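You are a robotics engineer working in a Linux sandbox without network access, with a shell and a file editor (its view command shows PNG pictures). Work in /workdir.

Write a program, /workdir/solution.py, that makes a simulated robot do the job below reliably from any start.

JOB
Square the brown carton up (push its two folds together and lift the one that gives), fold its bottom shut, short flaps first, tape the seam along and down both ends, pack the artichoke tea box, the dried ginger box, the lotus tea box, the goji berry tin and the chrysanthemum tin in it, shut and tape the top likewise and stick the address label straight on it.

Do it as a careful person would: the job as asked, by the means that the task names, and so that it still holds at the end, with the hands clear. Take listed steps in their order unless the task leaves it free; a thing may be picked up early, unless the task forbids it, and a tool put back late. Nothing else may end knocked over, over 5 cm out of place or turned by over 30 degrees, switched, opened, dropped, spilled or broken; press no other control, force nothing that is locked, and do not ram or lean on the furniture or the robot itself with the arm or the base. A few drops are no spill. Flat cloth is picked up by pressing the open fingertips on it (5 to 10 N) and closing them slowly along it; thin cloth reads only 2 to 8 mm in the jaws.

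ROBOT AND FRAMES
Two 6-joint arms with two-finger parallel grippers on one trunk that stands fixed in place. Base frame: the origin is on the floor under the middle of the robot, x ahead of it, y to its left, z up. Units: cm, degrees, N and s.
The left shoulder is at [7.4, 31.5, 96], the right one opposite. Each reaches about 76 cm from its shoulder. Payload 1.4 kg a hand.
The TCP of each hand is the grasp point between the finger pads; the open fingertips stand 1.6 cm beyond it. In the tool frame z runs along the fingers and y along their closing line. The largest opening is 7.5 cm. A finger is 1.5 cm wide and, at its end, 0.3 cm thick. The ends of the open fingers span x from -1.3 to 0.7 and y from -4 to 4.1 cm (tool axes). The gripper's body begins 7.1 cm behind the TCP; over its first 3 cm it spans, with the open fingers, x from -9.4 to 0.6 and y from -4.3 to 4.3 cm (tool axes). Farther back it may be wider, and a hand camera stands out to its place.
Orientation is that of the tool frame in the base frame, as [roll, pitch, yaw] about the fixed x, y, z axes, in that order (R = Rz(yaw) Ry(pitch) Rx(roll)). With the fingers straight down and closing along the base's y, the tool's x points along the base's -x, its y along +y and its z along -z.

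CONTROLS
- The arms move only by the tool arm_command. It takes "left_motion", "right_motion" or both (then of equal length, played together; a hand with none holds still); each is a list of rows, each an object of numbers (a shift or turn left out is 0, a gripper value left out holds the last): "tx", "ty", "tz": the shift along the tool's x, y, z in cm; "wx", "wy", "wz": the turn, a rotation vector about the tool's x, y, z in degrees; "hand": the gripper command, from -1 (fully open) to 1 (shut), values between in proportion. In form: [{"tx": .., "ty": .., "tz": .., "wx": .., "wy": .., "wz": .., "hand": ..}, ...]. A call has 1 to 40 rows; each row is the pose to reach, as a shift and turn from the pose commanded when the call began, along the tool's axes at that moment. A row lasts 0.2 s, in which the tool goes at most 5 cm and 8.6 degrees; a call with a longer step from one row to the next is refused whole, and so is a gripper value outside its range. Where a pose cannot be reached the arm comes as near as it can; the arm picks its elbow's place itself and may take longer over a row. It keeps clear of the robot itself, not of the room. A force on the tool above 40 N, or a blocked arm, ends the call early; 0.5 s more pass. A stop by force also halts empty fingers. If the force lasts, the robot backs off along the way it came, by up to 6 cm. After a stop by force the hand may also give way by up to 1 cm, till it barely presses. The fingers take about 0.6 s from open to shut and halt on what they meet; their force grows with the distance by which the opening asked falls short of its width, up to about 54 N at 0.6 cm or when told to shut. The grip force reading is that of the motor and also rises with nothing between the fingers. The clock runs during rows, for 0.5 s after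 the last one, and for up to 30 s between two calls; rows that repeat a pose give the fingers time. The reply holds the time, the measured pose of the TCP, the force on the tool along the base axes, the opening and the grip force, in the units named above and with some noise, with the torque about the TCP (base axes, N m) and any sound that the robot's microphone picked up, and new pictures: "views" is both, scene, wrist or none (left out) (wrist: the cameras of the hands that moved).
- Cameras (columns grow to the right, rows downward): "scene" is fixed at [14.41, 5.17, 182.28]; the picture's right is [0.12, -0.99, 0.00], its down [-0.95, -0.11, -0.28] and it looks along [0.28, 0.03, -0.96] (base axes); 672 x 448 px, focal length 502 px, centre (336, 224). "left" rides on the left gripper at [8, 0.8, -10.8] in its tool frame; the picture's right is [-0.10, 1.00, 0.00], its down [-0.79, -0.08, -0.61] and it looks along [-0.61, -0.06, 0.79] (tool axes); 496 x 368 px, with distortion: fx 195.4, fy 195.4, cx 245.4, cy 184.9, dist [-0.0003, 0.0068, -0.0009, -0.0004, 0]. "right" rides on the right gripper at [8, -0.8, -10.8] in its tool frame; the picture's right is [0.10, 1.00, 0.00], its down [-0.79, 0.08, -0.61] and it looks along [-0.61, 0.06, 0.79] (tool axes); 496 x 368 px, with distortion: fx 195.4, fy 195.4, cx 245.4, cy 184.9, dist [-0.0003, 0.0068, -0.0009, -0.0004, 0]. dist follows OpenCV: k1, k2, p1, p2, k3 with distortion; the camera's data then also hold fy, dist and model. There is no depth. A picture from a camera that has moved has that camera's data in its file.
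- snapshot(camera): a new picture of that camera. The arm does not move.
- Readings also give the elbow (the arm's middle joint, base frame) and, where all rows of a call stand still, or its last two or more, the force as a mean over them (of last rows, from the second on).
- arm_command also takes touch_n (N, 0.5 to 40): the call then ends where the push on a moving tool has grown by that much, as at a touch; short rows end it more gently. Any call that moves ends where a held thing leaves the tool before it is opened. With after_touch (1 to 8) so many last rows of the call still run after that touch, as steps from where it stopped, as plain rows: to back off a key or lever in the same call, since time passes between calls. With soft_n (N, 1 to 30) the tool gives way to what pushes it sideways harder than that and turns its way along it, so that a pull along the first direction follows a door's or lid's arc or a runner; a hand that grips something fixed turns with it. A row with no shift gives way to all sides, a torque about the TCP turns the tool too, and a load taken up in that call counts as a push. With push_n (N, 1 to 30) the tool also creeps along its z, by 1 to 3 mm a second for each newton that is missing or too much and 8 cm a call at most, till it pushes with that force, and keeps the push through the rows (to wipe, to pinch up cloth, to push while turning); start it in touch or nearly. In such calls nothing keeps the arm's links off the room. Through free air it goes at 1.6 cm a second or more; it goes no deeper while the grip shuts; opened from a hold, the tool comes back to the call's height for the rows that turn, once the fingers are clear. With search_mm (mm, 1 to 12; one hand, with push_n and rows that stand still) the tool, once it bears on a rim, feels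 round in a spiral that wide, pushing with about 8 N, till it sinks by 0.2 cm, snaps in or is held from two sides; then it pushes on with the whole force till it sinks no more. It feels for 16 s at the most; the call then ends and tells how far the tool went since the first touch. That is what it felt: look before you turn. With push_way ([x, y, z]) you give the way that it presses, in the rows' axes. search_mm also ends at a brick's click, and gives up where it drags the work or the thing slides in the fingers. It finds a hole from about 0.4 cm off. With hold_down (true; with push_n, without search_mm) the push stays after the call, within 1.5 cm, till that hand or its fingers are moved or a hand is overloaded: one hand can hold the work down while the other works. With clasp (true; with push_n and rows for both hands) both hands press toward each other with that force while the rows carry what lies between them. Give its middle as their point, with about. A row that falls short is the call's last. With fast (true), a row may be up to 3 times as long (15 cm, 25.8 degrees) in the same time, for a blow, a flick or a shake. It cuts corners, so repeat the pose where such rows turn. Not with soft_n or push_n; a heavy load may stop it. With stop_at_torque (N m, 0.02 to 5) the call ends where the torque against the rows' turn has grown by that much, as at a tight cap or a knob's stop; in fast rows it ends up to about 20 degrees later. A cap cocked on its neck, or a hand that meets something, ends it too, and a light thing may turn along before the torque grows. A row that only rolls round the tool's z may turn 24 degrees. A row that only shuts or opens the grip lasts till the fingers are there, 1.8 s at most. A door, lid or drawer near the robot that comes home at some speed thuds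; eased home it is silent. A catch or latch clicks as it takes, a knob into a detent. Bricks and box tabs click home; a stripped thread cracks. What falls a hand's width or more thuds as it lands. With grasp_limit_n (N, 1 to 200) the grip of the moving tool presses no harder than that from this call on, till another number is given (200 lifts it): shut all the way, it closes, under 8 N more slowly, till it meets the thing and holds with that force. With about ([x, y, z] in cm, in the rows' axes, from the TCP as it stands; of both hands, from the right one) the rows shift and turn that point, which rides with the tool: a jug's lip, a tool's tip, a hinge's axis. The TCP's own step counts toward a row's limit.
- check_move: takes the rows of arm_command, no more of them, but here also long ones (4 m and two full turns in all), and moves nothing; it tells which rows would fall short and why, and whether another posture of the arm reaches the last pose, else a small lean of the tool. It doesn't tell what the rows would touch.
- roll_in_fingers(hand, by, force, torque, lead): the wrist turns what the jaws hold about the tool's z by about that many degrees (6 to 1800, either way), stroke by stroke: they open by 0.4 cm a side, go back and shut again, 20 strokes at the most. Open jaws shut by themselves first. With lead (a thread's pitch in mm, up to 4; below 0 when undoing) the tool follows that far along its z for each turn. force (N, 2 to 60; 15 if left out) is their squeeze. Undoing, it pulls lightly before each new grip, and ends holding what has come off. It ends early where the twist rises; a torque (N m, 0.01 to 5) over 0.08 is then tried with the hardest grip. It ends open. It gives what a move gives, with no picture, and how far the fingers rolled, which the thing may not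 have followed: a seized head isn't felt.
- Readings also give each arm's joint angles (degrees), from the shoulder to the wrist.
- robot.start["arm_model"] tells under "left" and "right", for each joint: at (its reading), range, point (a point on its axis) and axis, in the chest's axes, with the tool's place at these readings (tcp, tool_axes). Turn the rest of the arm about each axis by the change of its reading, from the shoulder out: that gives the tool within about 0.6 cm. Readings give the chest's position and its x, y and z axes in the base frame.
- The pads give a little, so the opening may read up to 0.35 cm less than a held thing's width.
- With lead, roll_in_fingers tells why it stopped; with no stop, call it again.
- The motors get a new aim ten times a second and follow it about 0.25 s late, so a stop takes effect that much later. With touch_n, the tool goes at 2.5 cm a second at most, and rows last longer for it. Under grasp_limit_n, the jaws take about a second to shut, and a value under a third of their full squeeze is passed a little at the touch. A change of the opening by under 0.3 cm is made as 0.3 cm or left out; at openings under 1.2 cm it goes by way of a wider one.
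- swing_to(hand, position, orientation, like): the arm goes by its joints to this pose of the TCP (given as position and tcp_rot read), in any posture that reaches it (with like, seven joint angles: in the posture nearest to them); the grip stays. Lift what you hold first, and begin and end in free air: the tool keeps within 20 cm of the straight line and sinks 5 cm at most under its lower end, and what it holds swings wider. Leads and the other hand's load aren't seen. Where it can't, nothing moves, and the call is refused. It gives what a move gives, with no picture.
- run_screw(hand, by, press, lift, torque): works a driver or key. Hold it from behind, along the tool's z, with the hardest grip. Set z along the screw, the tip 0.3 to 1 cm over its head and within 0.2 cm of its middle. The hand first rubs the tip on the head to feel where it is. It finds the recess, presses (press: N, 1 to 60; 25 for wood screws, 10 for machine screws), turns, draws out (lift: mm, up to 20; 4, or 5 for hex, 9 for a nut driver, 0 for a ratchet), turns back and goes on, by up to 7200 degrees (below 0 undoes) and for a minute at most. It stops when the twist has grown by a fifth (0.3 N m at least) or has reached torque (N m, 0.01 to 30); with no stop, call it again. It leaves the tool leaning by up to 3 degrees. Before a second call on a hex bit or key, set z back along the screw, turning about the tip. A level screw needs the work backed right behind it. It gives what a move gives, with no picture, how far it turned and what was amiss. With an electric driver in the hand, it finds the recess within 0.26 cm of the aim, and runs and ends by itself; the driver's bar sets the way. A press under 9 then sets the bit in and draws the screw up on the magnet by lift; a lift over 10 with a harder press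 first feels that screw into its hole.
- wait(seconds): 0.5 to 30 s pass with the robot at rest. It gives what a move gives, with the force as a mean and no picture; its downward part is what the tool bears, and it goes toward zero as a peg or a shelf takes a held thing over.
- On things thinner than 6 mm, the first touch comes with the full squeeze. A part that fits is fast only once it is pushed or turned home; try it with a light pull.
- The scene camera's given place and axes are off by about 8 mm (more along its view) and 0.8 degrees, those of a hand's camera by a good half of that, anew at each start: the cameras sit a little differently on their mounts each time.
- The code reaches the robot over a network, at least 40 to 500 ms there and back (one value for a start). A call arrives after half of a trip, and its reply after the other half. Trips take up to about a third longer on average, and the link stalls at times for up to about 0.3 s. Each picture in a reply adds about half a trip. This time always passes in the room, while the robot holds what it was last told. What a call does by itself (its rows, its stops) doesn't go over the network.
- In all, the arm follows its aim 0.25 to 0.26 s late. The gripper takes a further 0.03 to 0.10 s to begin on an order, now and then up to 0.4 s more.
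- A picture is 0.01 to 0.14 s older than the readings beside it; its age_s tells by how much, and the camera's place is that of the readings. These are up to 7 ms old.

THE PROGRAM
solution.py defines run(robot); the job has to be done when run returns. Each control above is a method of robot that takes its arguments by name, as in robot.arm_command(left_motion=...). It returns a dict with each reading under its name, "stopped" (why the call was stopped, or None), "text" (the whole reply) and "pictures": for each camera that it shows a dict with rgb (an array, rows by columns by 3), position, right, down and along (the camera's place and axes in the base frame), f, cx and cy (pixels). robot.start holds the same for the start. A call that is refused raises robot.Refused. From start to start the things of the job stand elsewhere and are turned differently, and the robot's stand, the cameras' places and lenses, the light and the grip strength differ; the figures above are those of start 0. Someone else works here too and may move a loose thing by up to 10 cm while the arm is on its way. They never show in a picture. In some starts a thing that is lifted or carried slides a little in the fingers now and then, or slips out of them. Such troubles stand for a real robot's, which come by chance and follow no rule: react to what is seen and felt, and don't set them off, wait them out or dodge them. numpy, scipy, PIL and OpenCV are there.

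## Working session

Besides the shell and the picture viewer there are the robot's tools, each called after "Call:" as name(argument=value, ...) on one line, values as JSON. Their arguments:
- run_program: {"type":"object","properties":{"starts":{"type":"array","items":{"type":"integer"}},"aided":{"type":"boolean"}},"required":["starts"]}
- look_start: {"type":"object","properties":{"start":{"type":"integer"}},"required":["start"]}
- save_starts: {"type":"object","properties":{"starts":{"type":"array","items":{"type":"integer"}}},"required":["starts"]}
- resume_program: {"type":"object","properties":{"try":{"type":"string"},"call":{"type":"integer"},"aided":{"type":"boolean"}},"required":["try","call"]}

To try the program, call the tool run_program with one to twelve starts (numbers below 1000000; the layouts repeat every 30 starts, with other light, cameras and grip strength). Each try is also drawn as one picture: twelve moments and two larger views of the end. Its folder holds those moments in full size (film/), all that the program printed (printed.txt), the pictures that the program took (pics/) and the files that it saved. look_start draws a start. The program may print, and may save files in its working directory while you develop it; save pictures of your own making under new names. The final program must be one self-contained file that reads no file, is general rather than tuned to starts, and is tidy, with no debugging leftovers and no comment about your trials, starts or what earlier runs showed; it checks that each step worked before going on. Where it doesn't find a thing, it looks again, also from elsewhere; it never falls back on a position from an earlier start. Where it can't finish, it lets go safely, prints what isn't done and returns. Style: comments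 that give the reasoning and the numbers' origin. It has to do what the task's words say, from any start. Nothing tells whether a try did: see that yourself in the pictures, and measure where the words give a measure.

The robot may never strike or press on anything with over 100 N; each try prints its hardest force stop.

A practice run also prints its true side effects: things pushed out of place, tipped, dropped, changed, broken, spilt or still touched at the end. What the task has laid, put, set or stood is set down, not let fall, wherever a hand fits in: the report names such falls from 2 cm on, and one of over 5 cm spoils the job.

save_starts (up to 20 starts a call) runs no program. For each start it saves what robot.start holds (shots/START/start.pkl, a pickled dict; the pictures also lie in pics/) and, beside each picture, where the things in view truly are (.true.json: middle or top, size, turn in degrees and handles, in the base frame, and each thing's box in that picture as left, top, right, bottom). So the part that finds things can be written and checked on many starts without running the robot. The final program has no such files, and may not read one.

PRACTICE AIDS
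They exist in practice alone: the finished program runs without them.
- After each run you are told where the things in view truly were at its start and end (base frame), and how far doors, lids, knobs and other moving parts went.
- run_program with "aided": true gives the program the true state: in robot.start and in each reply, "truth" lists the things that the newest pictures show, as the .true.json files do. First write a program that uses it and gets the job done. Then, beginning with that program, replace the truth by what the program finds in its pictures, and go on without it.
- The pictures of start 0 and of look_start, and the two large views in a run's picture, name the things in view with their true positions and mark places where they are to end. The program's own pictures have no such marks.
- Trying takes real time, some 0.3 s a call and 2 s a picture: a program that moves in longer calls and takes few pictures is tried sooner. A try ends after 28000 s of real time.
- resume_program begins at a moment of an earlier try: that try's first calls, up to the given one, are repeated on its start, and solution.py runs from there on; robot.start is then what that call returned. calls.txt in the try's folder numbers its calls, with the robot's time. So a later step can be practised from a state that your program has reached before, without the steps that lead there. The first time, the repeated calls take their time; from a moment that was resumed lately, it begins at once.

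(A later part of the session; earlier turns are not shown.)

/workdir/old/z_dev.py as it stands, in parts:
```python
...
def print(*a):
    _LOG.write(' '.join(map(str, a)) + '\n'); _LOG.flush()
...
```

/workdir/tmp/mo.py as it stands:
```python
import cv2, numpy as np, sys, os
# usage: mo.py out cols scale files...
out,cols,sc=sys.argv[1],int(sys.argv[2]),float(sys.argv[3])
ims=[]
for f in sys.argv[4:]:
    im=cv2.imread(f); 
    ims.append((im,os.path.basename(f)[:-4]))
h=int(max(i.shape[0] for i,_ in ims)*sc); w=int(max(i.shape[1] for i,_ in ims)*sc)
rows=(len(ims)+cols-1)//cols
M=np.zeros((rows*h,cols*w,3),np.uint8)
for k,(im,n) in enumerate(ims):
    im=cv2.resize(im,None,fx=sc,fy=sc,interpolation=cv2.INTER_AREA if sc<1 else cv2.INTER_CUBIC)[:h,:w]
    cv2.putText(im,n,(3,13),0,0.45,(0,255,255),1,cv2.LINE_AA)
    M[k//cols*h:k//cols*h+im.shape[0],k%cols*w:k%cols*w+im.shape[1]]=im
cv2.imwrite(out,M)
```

```bash
cd /workdir; ls runs/026_start17/pics | grep png | tr '\n' ' ' | cut -c300-1000; python3 - <<'E'
import json
for run,a,b in (('026_start2',51,63),('026_start17',94,106),('026_start0',51,63)):
    print(run)
    for d in map(json.loads,open('/workdir/runs/%s/dat.jsonl'%run)):
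        if 'r' in d and a<=d['n']<=b:
            r=d['r']; T={t['name'].replace('brown carton ',''):t for t in r.get('truth',[])}
            print(d['n'],d['control'][:4],r.get('left_wrist_force',''),r.get('right_wrist_force',''),' '.join('%s=%s'%(''.join(w[0] for w in n.split()),t['now']) for n,t in T.items() if 'now' in t and ('bottom' in n or 'back wall' in n)))
E
```

```text
g 040_left.png 041_right.png 043_scene.png 044_left.png 045_right.png 050_scene.png 051_left.png 052_right.png 054_scene.png 055_left.png 056_right.png 061_scene.png 062_left.png 063_right.png 065_scene.png 066_left.png 067_right.png 088_scene.png 089_left.png 090_right.png 093_scene.png 094_left.png 095_right.png 105_scene.png 106_left.png 107_right.png 109_scene.png 110_left.png 111_right.png 119_scene.png 120_left.png 121_right.png 123_scene.png 124_left.png 125_right.png 130_scene.png 133_scene.png 139_scene.png 143_scene.png 146_scene.png 147_left.png 148_right.png 151_scene.png 152_left.png 158_scene.png 159_left.png 160_right.png 166_scene.png 170_scene.png 173_scene.png 175_scene.png 
026_start2
51 arm_ [-8.8, 0.0, -3.3] [3.0, 2.2, 2.3] lbf=-0.0 rbf=0.0 fbf=0.4 bbf=-5.5 bw=92.4
52 snap   lbf=-0.0 rbf=0.0 fbf=0.4 bbf=-5.5 bw=92.4
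53 snap   lbf=-0.0 rbf=0.0 fbf=0.4 bbf=-5.5 bw=92.4
54 snap   lbf=-0.0 rbf=0.0 fbf=0.4 bbf=-5.5 bw=92.4
55 arm_ [6.4, 0.3, 1.7] [-2.6, -3.1, -1.6] lbf=0.2 rbf=0.1 fbf=0.4 bbf=-5.5 bw=92.4
56 arm_ [6.6, 4.7, 5.2] [-2.8, -5.9, 1.8] lbf=14.4 rbf=31.9 fbf=0.4 bbf=-5.5 bw=92.2
57 arm_ [5.9, 3.2, 10.9] [-1.5, -2.6, 3.6] rbf=88.9 lbf=7.1 fbf=0.4 bbf=-5.5 bw=89.6
58 arm_ [-3.6, 1.5, 16.7] [-0.4, -0.4, 4.7] rbf=114.7 lbf=5.9 fbf=0.4 bw=89.7 bbf=-5.5
59 arm_ [-1.3, 2.4, 21.7] [-1.0, -0.2, 2.5] lbf=4.4 rbf=115.4 fbf=0.4 bw=89.7 bbf=-5.5
60 arm_ [-7.7, 2.4, -3.9] [-1.7, -1.8, -1.1] lbf=1.5 rbf=61.9 fbf=0.4 bbf=-5.5 bw=89.7
61 snap   lbf=1.5 rbf=61.9 fbf=0.4 bbf=-5.5 bw=89.7
62 snap   lbf=1.5 rbf=61.9 fbf=0.4 bbf=-5.5 bw=89.7
63 snap   lbf=1.5 rbf=61.9 fbf=0.4 bbf=-5.5 bw=89.7
026_start17
94 arm_ [-7.0, 1.7, -2.7] [0.7, -0.7, 1.4] lbf=1.3 rbf=0.0 fbf=0.2 bbf=-5.4
95 snap   lbf=1.3 rbf=0.0 fbf=0.2 bbf=-5.4
96 snap   lbf=1.3 rbf=0.0 fbf=0.2 bbf=-5.4
97 snap   lbf=1.3 rbf=0.0 fbf=0.2 bbf=-5.4
98 arm_ [2.7, 0.0, 0.8] [-2.0, -2.7, -2.1] lbf=1.3 rbf=0.0 fbf=0.2 bbf=-5.4 bw=90.3
99 arm_ [0.3, 5.6, 3.4] [-5.6, -6.2, 0.9] rbf=21.0 lbf=16.4 fbf=0.2 bbf=-5.4 bw=90.0
100 arm_ [4.5, 4.9, 6.6] [-7.5, -9.7, 10.5] lbf=14.0 rbf=23.0 fbf=0.2 bbf=-5.4
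101 arm_ [-0.1, 4.6, 19.4] [-6.4, -7.1, 21.0] lbf=17.6 rbf=22.2 fbf=0.2 bbf=-5.4
102 arm_ [-2.0, 5.6, 18.9] [-8.5, -7.9, 19.5] lbf=19.3 rbf=21.2 fbf=0.2 bbf=-5.4
103 arm_ [-2.9, 5.7, -4.5] [-5.2, -6.5, -4.0] lbf=13.1 rbf=14.7 fbf=0.2 bbf=-5.4 bw=98.2
104 snap   lbf=13.1 rbf=14.7 fbf=0.2 bbf=-5.4 bw=98.2
105 snap   lbf=13.1 rbf=14.7 fbf=0.2 bbf=-5.4 bw=98.2
106 snap   lbf=13.1 rbf=14.7 fbf=0.2 bbf=-5.4 bw=98.3
026_start0
51 arm_ [-6.2, 0.5, -2.4] [3.1, 0.3, 2.4] lbf=0.0 rbf=0.0 fbf=0.5 bbf=-5.3
52 snap   lbf=0.0 rbf=0.0 fbf=0.5 bbf=-5.3
53 snap   lbf=0.0 rbf=0.0 fbf=0.5 bbf=-5.3 bw=90.5
54 snap   lbf=0.0 rbf=0.0 fbf=0.5 bbf=-5.3 bw=90.5
55 arm_ [2.7, -0.5, 0.7] [-1.5, -1.1, -1.1] lbf=0.0 rbf=0.0 fbf=0.5 bbf=-5.3 bw=90.5
56 arm_ [-0.4, 5.0, 0.5] [-4.8, -6.2, -0.9] rbf=30.4 lbf=23.7 fbf=0.5 bbf=-5.3 bw=90.6
57 arm_ [3.4, 0.4, 5.4] [-0.4, -1.0, 5.8] rbf=81.0 lbf=85.8 fbf=0.5 bbf=-5.3 bw=90.6
58 arm_ [-1.9, -1.2, 3.2] [2.3, 1.6, 3.6] rbf=129.4 lbf=123.0 fbf=0.5 bw=90.6 bbf=-5.3
59 arm_ [0.3, -4.0, 2.7] [1.7, 0.6, 3.6] rbf=129.5 lbf=123.0 fbf=0.5 bw=90.6 bbf=-5.3
60 arm_ [-5.9, 1.0, -4.2] [-3.5, -2.1, -2.3] lbf=65.9 rbf=69.2 fbf=0.5 bbf=-5.3 bw=90.5
61 snap   lbf=65.9 rbf=69.2 fbf=0.5 bbf=-5.3 bw=90.5
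62 snap   lbf=65.9 rbf=69.2 fbf=0.5 bbf=-5.3 bw=90.5
63 snap   lbf=65.9 rbf=69.2 fbf=0.5 bbf=-5.3 bw=90.5
```

```bash
cd /workdir; ls runs | grep -E '^0(09|10)'; grep -n -i -A32 'def label' exp/e6.py | cut -c1-220 | head -70; ls runs/010_*/pics | grep png | tr '\n' ' ' | cut -c1-900
```

```text
009_start119
009_start149
009_start179
009_start209
009_start239
009_start269
009_start29
009_start299
009_start329
009_start359
009_start59
009_start89
010_start119
010_start149
010_start179
010_start29
010_start59
010_start89
000_left.png 000_right.png 000_scene.png 002_scene.png 035_scene.png 000_left.png 000_right.png 000_scene.png 002_scene.png 000_left.png 000_right.png 000_scene.png 002_scene.png 006_right.png 007_left.png 009_right.png 010_left.png 014_left.png 016_left.png 018_left.png 019_right.png 022_right.png 023_left.png 025_left.png 027_left.png 030_left.png 031_right.png 033_left.png 035_right.png 036_left.png 037_scene.png 000_left.png 000_right.png 000_scene.png 004_right.png 011_right.png 025_right.png 038_right.png 048_right.png 050_right.png 058_right.png 059_scene.png 061_right.png 064_right.png 066_right.png 068_right.png 070_right.png 073_right.png 074_scene.png 000_left.png 000_right.png 000_scene.png 004_right.png 011_right.png 025_right.png 039_right.png 049_right.png 051_right.png 059_right.png 060_scene.png 062_right.png 065_right.png 067_right.png 069_right.png 072_right.png 074_ri
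```

```bash
cd /workdir; grep -n -i 'label' exp/e6.py | head; sed -n '/address label/,+26p' exp/e6.py | cut -c1-200 | head -60; python3 tmp/mo.py tmp/a.png 4 0.62 runs/010_start179/pics/{006_right,009_right,010_left,014_left,018_left,019_right,023_left,025_left,027_left,030_left,033_left,036_left}.png; grep -i label runs/010_start179/log.txt | cut -c1-200 | head -30
```

```text
77:    lab = lambda: x.thing('address label')
    lab = lambda: x.thing('address label')
    R = tool(0, pitch, 0, spin); E = vec(57.7 - 5.7, -31.5, 81.5)
    x.travel(right=Pose(E - 5 * X + 8 * Z, R), left=look_pose('left', vec(44, 6, 90), (52, -30, 82), Z))
    x.move(right=Pose(E - 4 * X, R), speed=10); x.snap('right', 'left')
    x.move(right=Pose(E + 0.2 * X, R), speed=5); x.show('at', ['right'], lab()); x.snap('right', 'left')
    x.grip('right', 0); x.show('grip', ['right'], lab())
    for k in (2, 5, 10):
        x.move(right=Pose(E - k * X + 0.3 * k * Z, R), speed=5); x.show('pull', ['right'], lab()); x.snap('left')
    x.snap('right')
    R2 = tool(15, pitch - 8, 0, spin); P = vec(46, -20, 78.)
    x.move(right=[Pose(E - 10 * X + 9 * Z, R), Pose(P + 10 * Z, R2)], speed=10); x.show('carry', ['right'], lab()); x.snap('right', 'left')
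    for dz in (3, 0, -1.5):
        x.move(right=Pose(P + dz * Z, R2), speed=5); x.show('down', ['right'], lab()); x.snap('left')
    x.snap('right')
    x.grip('right', 1.5); x.show('open', ['right'], lab()); x.snap('left')
    x.move(right=Pose(P + [-4, -3, 0], R2), speed=5); x.show('back', ['right'], lab()); x.snap('right', 'left', 'scene')
def ES(x, tries):
    r = squaring(x, tries)
    if r: overbend(x, *erect(x, *r))
def main(robot):
    x = Dev(robot); V = variant(robot)
    ok = (18, 30, .1, 22, 45, .5, 1.5)
    S = [[(18, 30, 0, 22, 45, 0, 3), (18, 30, 0, 22, 20, 0, 3), (18, 36, 0, 22, 60, 0, 3), (18, 10, 0, 22, 45, 0, 5), ok], [(18, 5, 0, 22, 5, 0, 1.5), (18, 15, 0, 22, 15, 0, 2), (18, -10, 0, 22, -10, 
         [ok, (18, 36, 0, 22, 45, .3, 3), (18, 36, 0, 22, 45, .6, 3), ok]]
    if V < 2: EG(x, [[(0, -0.2, -19.5), (0, -1, -23.5), (0, -1, -19.5)], [(30, -1, -19.5), (0, -1, -18), (15, -1, -19.5)]][V])
    elif V < 5: ES(x, S[V - 2])
    else: EL(x, 66, 90)
```

View /workdir/tmp/a.png

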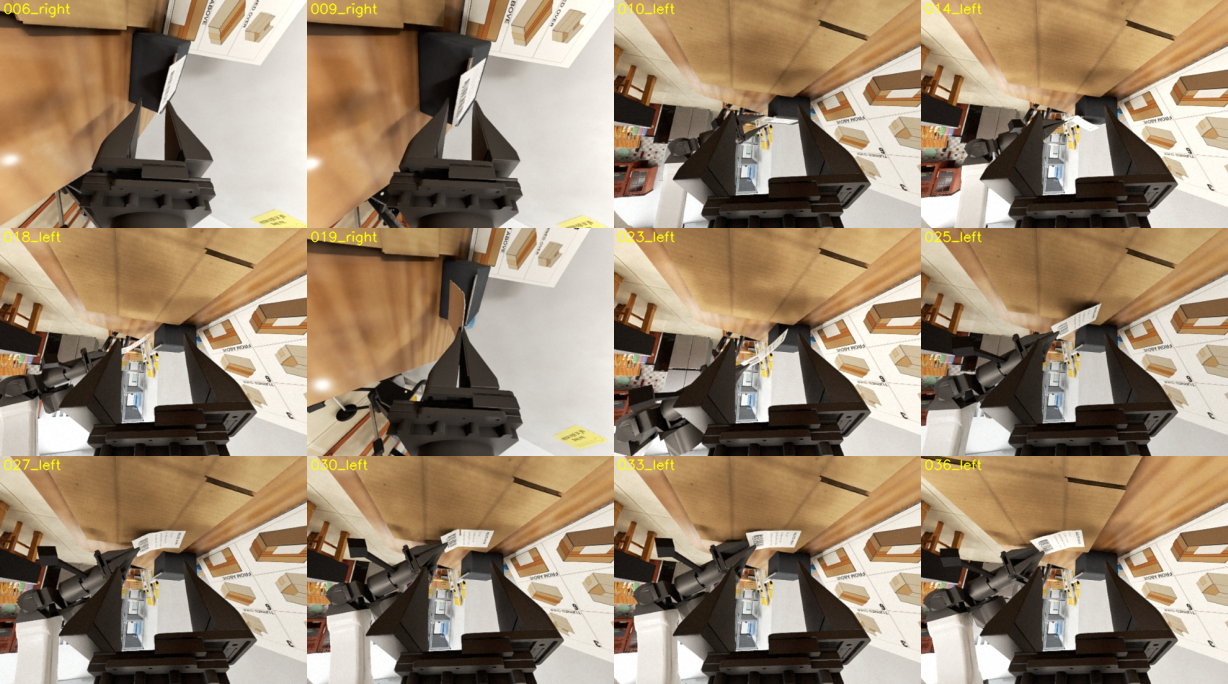

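```bash
cd /workdir; grep -A40 "== 5" runs/026_start21/log.txt | cut -c1-150; grep -A40 "== 5" runs/026_start0/log.txt | cut -c1-150; cat fk.sh; cat tmp/fake.py
```

```text
== 5 laying it on its side: call 153, clock 230, cpu 5.3
place (48.2 0.0 -14.9) ease 2.1
157  see (42.6 5.8 -40.0) moved (0.0 0.0 0.0) z86.6 t90 
158 clasp |l(0.1 0.1 0.3) w6.48 |r(-0.4 0.3 0.3) w6.48 C(38.0 10.8 86.7) y-45 t90 
159 lay1 |l(0.1 0.0 -0.1) w6.48 |r(-0.4 0.4 -0.1) w6.48 C(38.2 10.7 87.1) y-47 t90 
160 lay2 |l(0.4 0.2 0.0) w6.51 |r(-0.6 1.0 0.2) w6.48 C(37.5 7.5 90.8) y-31 t100 
161 lay3 |l(0.2 -0.3 0.2) w6.48 |r(-0.2 1.0 0.6) w6.48 C(37.4 2.7 89.1) y-10 t93 
162 lay4 |l(0.3 -0.2 1.3) w6.51 |r(-0.2 0.9 1.2) w6.48 C(37.7 2.6 88.1) y-10 t90 
163 lay5 |l(0.7 -0.3 2.6) w6.48 |r(-0.1 0.8 1.3) w6.53 C(40.7 1.7 87.6) y-10 t91 
164 lay6 |l(1.1 -1.0 4.5) w6.48 |r(0.9 0.8 1.5) w6.53 C(43.6 0.4 86.6) y-7 t92 
165 lay7 |l(1.2 -0.9 6.7) w6.48 |r(0.9 1.3 3.6) w6.53 C(45.7 -0.1 86.8) y-7 t92 
TROUBLE carton tilt 90
== 5 laying it on its side: call 133, clock 200, cpu 4.3
place (51.1 -1.5 -15.0) ease 2.2
137  see (44.1 4.5 -41.0) moved (0.0 0.0 0.0) z86.6 t90 
138 clasp |l(-0.0 -0.0 -0.1) w6.48 |r(-0.2 -0.0 0.2) w6.51 C(39.0 9.6 86.7) y-43 t90 
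139 lay1 |l(-0.2 0.0 -0.4) w6.48 |r(-0.2 -0.1 -0.5) w6.51 C(39.1 9.5 87.0) y-44 t90 
140 lay2 |l(-0.3 0.3 -0.4) w6.48 |r(0.1 0.8 0.4) w6.52 C(40.0 6.1 92.5) y-31 t111 
141 lay3 |l(-0.1 0.1 -0.4) w6.48 |r(0.1 0.8 0.7) w6.51 C(41.0 2.1 94.9) y-15 t139 
142 lay4 |l(-0.0 0.2 0.3) w6.48 |r(0.2 0.8 1.1) w6.51 C(41.2 2.1 94.1) y-16 t139 
143 lay5 |l(0.0 0.4 0.3) w6.48 |r(-0.8 0.4 0.9) w6.51 C(43.3 1.5 93.3) y-15 t144 
144 lay6 |l(0.2 0.2 0.3) w6.48 |r(-0.4 1.1 0.9) w6.52 C(47.8 0.6 90.7) y-18 t174 
145 lay7 |l(-0.2 0.1 -0.1) w6.50 |r(-0.1 1.6 1.7) w6.50 C(49.0 0.4 90.0) y-12 t178 
TROUBLE carton tilt 180
#!/bin/bash
cd /workdir; (python3 tmp/fake.py $1 -v > tmp/f1.txt 2>&1 &  python3 tmp/fake.py $2 -v > tmp/f2.txt 2>&1; wait); cat tmp/f1.txt tmp/f2.txt | grep -E "^[0-9]+ t|Error|Trouble|line " | sed 's/fold_long_f/FL/g; s/put_in/PI/g; s/put_gun_bac/PG/g; s/push_folds/PF/g; s/ [A-Za-z]*:arms=[2-9][.0-9]*//g; s/ PI:l.\(10x10x6\|8x5x4\)=0[.0-9]*//g' | cut -c1-${3:-250}
"""offline stand-in: python tmp/fake.py STARTS [-v]: kinematics + clearance only"""
import sys,pickle,json,os,glob,importlib.util,numpy as np,re
d='/workdir/tmp/fk/%d'%os.getpid(); os.makedirs(d,exist_ok=True); os.chdir(d)
sp=importlib.util.spec_from_file_location('sol','/workdir/solution.py'); S=importlib.util.module_from_spec(sp); sp.loader.exec_module(S)
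from scipy.spatial.transform import Rotation
S.STIFFNESS=S.STIFFNESS*1e4
class Refused(Exception): pass
def truth(n):
    L=lambda k:{t['name']:t for f in sorted(glob.glob('/workdir/shots/%d/pics/000_*.true.json'%k)) for t in json.load(open(f))['things']}
    T,N=L(n),L(29); sh=np.round((np.array(T['lotus tea box']['centre'])-N['lotus tea box']['centre'])/5)*5 if n not in(2,24) else np.array([-5*(n==2),0,0])
    for k in('red tape gun','brown carton',*S.GOODS):
        if k not in T: T[k]=dict(N[k],centre=(N[k]['centre']+sh).tolist())
    T['back wall']=dict(name='back wall',now=178)
    return [t for k,t in T.items() if not k.startswith('brown carton ')]
class Fake:
    Refused=Refused; FAKE=1
    def __init__(s,n):
        s.start=pickle.load(open('/workdir/shots/%d/start.pkl'%n,'rb')); s.start['truth']=truth(n)
        s.K={h:S.Chain(s.start,h) for h in S.SIDES}; s.T={h:s.K[h].pose(np.array(s.start[h+'_joint angles'])[S.JOINTS]) for h in S.SIDES}; s.w={h:7.5 for h in S.SIDES}; s.t=0
        s.T={h:S.Pose(s.start[h+'_position'],Rotation.from_euler('xyz',s.start[h+'_tcp_rot'],degrees=True).as_matrix()) for h in S.SIDES}
    def reply(s,text='',stopped=None):
        r=dict(s.start,text=text,stopped=stopped,clock=s.t)
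        for h in S.SIDES:
            T=s.T[h]; r[h+'_position']=T.p.tolist(); r[h+'_tcp_rot']=Rotation.from_matrix(T.R).as_euler('xyz',degrees=True).tolist(); r[h+'_joint angles']=np.insert(s.K[h].solve([T])[0],2,0).tolist(); r[h+'_width']=s.w[h]
        return r
    def snapshot(s,camera): s.t+=.2; return s.reply()
    def wait(s,seconds): s.t+=seconds; return s.reply()
    def swing_to(s,**k): return s.reply()
    def arm_command(s,left_motion=None,right_motion=None,**kw):
        M={h:m for h,m in(('left',left_motion),('right',right_motion)) if m}; n=len(next(iter(M.values()))); W={}; B={}; w=s.job.world
        f=sys._getframe(); names=[]
        while f: names.append((f.f_code.co_name,f.f_lineno,f.f_locals)); f=f.f_back
        top=[x for x in names if x[2].get('self') is s.job][0]; travel=any(x[0]=='travel' for x in names)
        for h in S.SIDES:
            P=[s.T[h]@S.Pose([r['tx'],r['ty'],r['tz']],S.turn([r['wx'],r['wy'],r['wz']])) for r in M[h]] if h in M else [s.T[h]]*n
            for a,b in zip([s.T[h]]+P,P):
                dd,an=a.gap(b)
                if dd>5 or an>8.6: raise Refused('long row %s %.1f %.1f'%(h,dd,an))
            s.T[h]=P[-1]
            if h in M and 'hand' in M[h][-1]:
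                s.w[h]=(1-M[h][-1]['hand'])*3.75
                if s.w[h]==0 and not travel: s.w[h]={'stand_up':.3,'fold_long_flaps':.3,'take_gun':2.2,'put_in':top[2].get('width'),'take_label':.02}.get(top[0],0)
            Q=s.K[h].solve(P); B[h]=s.K[h].body(Q,np.vstack([S.hand_balls(s.w[h]),s.job.arms.held[h]]))
            if h not in M: continue
            m=np.minimum(Q-s.K[h].low,s.K[h].high-Q).min(0); W['%s j%d'%(h[0],m.argmin()+1)]=(m.min(),4)
            near=[p for p in [w.gun,w.label,*w.goods.values()] if p and not travel and top[0] in('put_in','take_gun','put_gun_back','take_label') and S.norm(p.p-s.T[h].p)<(22 if p is w.gun and 'gun' in top[0] else 11 if p is w.label else 9 if p is top[2].get('self').world.goods.get(top[2].get('name')) else 0)]
            for b in w.room(without=near): W['%s %s'%(h[0],'x'.join('%.0f'%v for v in b.half*2))]=min(W.get('%s %s'%(h[0],'x'.join('%.0f'%v for v in b.half*2)),(99,0)),(b.gap(B[h][:,4:]).min(),.5))
            if w.corner:
                W[h[0]+' table']=(w.table().gap(B[h][:,4:]).min(),1 if travel else -1.6)
                if travel: W[h[0]+' carton']=(min(b.gap(B[h][:,4:]).min() for b in w.carton.plates().values()),1)
        W['arms']=(S.gap_between(B['left'],B['right']).min(),3)
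        s.t+=.2*n+.8; bad=' '.join('%s=%.1f'%(k,v) for k,(v,lim) in W.items() if v<lim)
        return s.reply('CLEAR %s:%d%s '%(top[0],top[1],'T'*travel)+bad if bad else '')
if __name__=='__main__':
    for n in eval('[%s]'%sys.argv[1]) if ':' not in sys.argv[1] else range(*map(int,sys.argv[1].split(':'))):
        f=Fake(n); S._LOG.seek(0); S._LOG.truncate(); S.DEV.update(n=0,T={})
        try: S.run(f)
        finally:
            L=open('log.txt').read().split('\n'); worst={}
            if '-v' in sys.argv: print('\n'.join(l for l in L if re.search('CLEAR|place|==|route|grasp|TROUBLE',l)))
            for a in L:
                m=re.search(r'CLEAR (\w+):\d+(T?) (.*)',a)
                for k,v in re.findall(r'([a-z]+ ?[\w]*)=(-?[\d.]+)',m[3]) if m else []: key=m[1][:11]+m[2]+':'+k.replace(' ','.'); worst[key]=min(worst.get(key,99),float(v))
            print(n,'t%.0f'%f.t,'E',*[l.split('ease ')[1] for l in L if l.startswith('place')],'G',*[l.split('ease ')[1] for l in L if l.startswith('grasp')],*['%s=%.1f'%k for k in worst.items()],flush=True)
```

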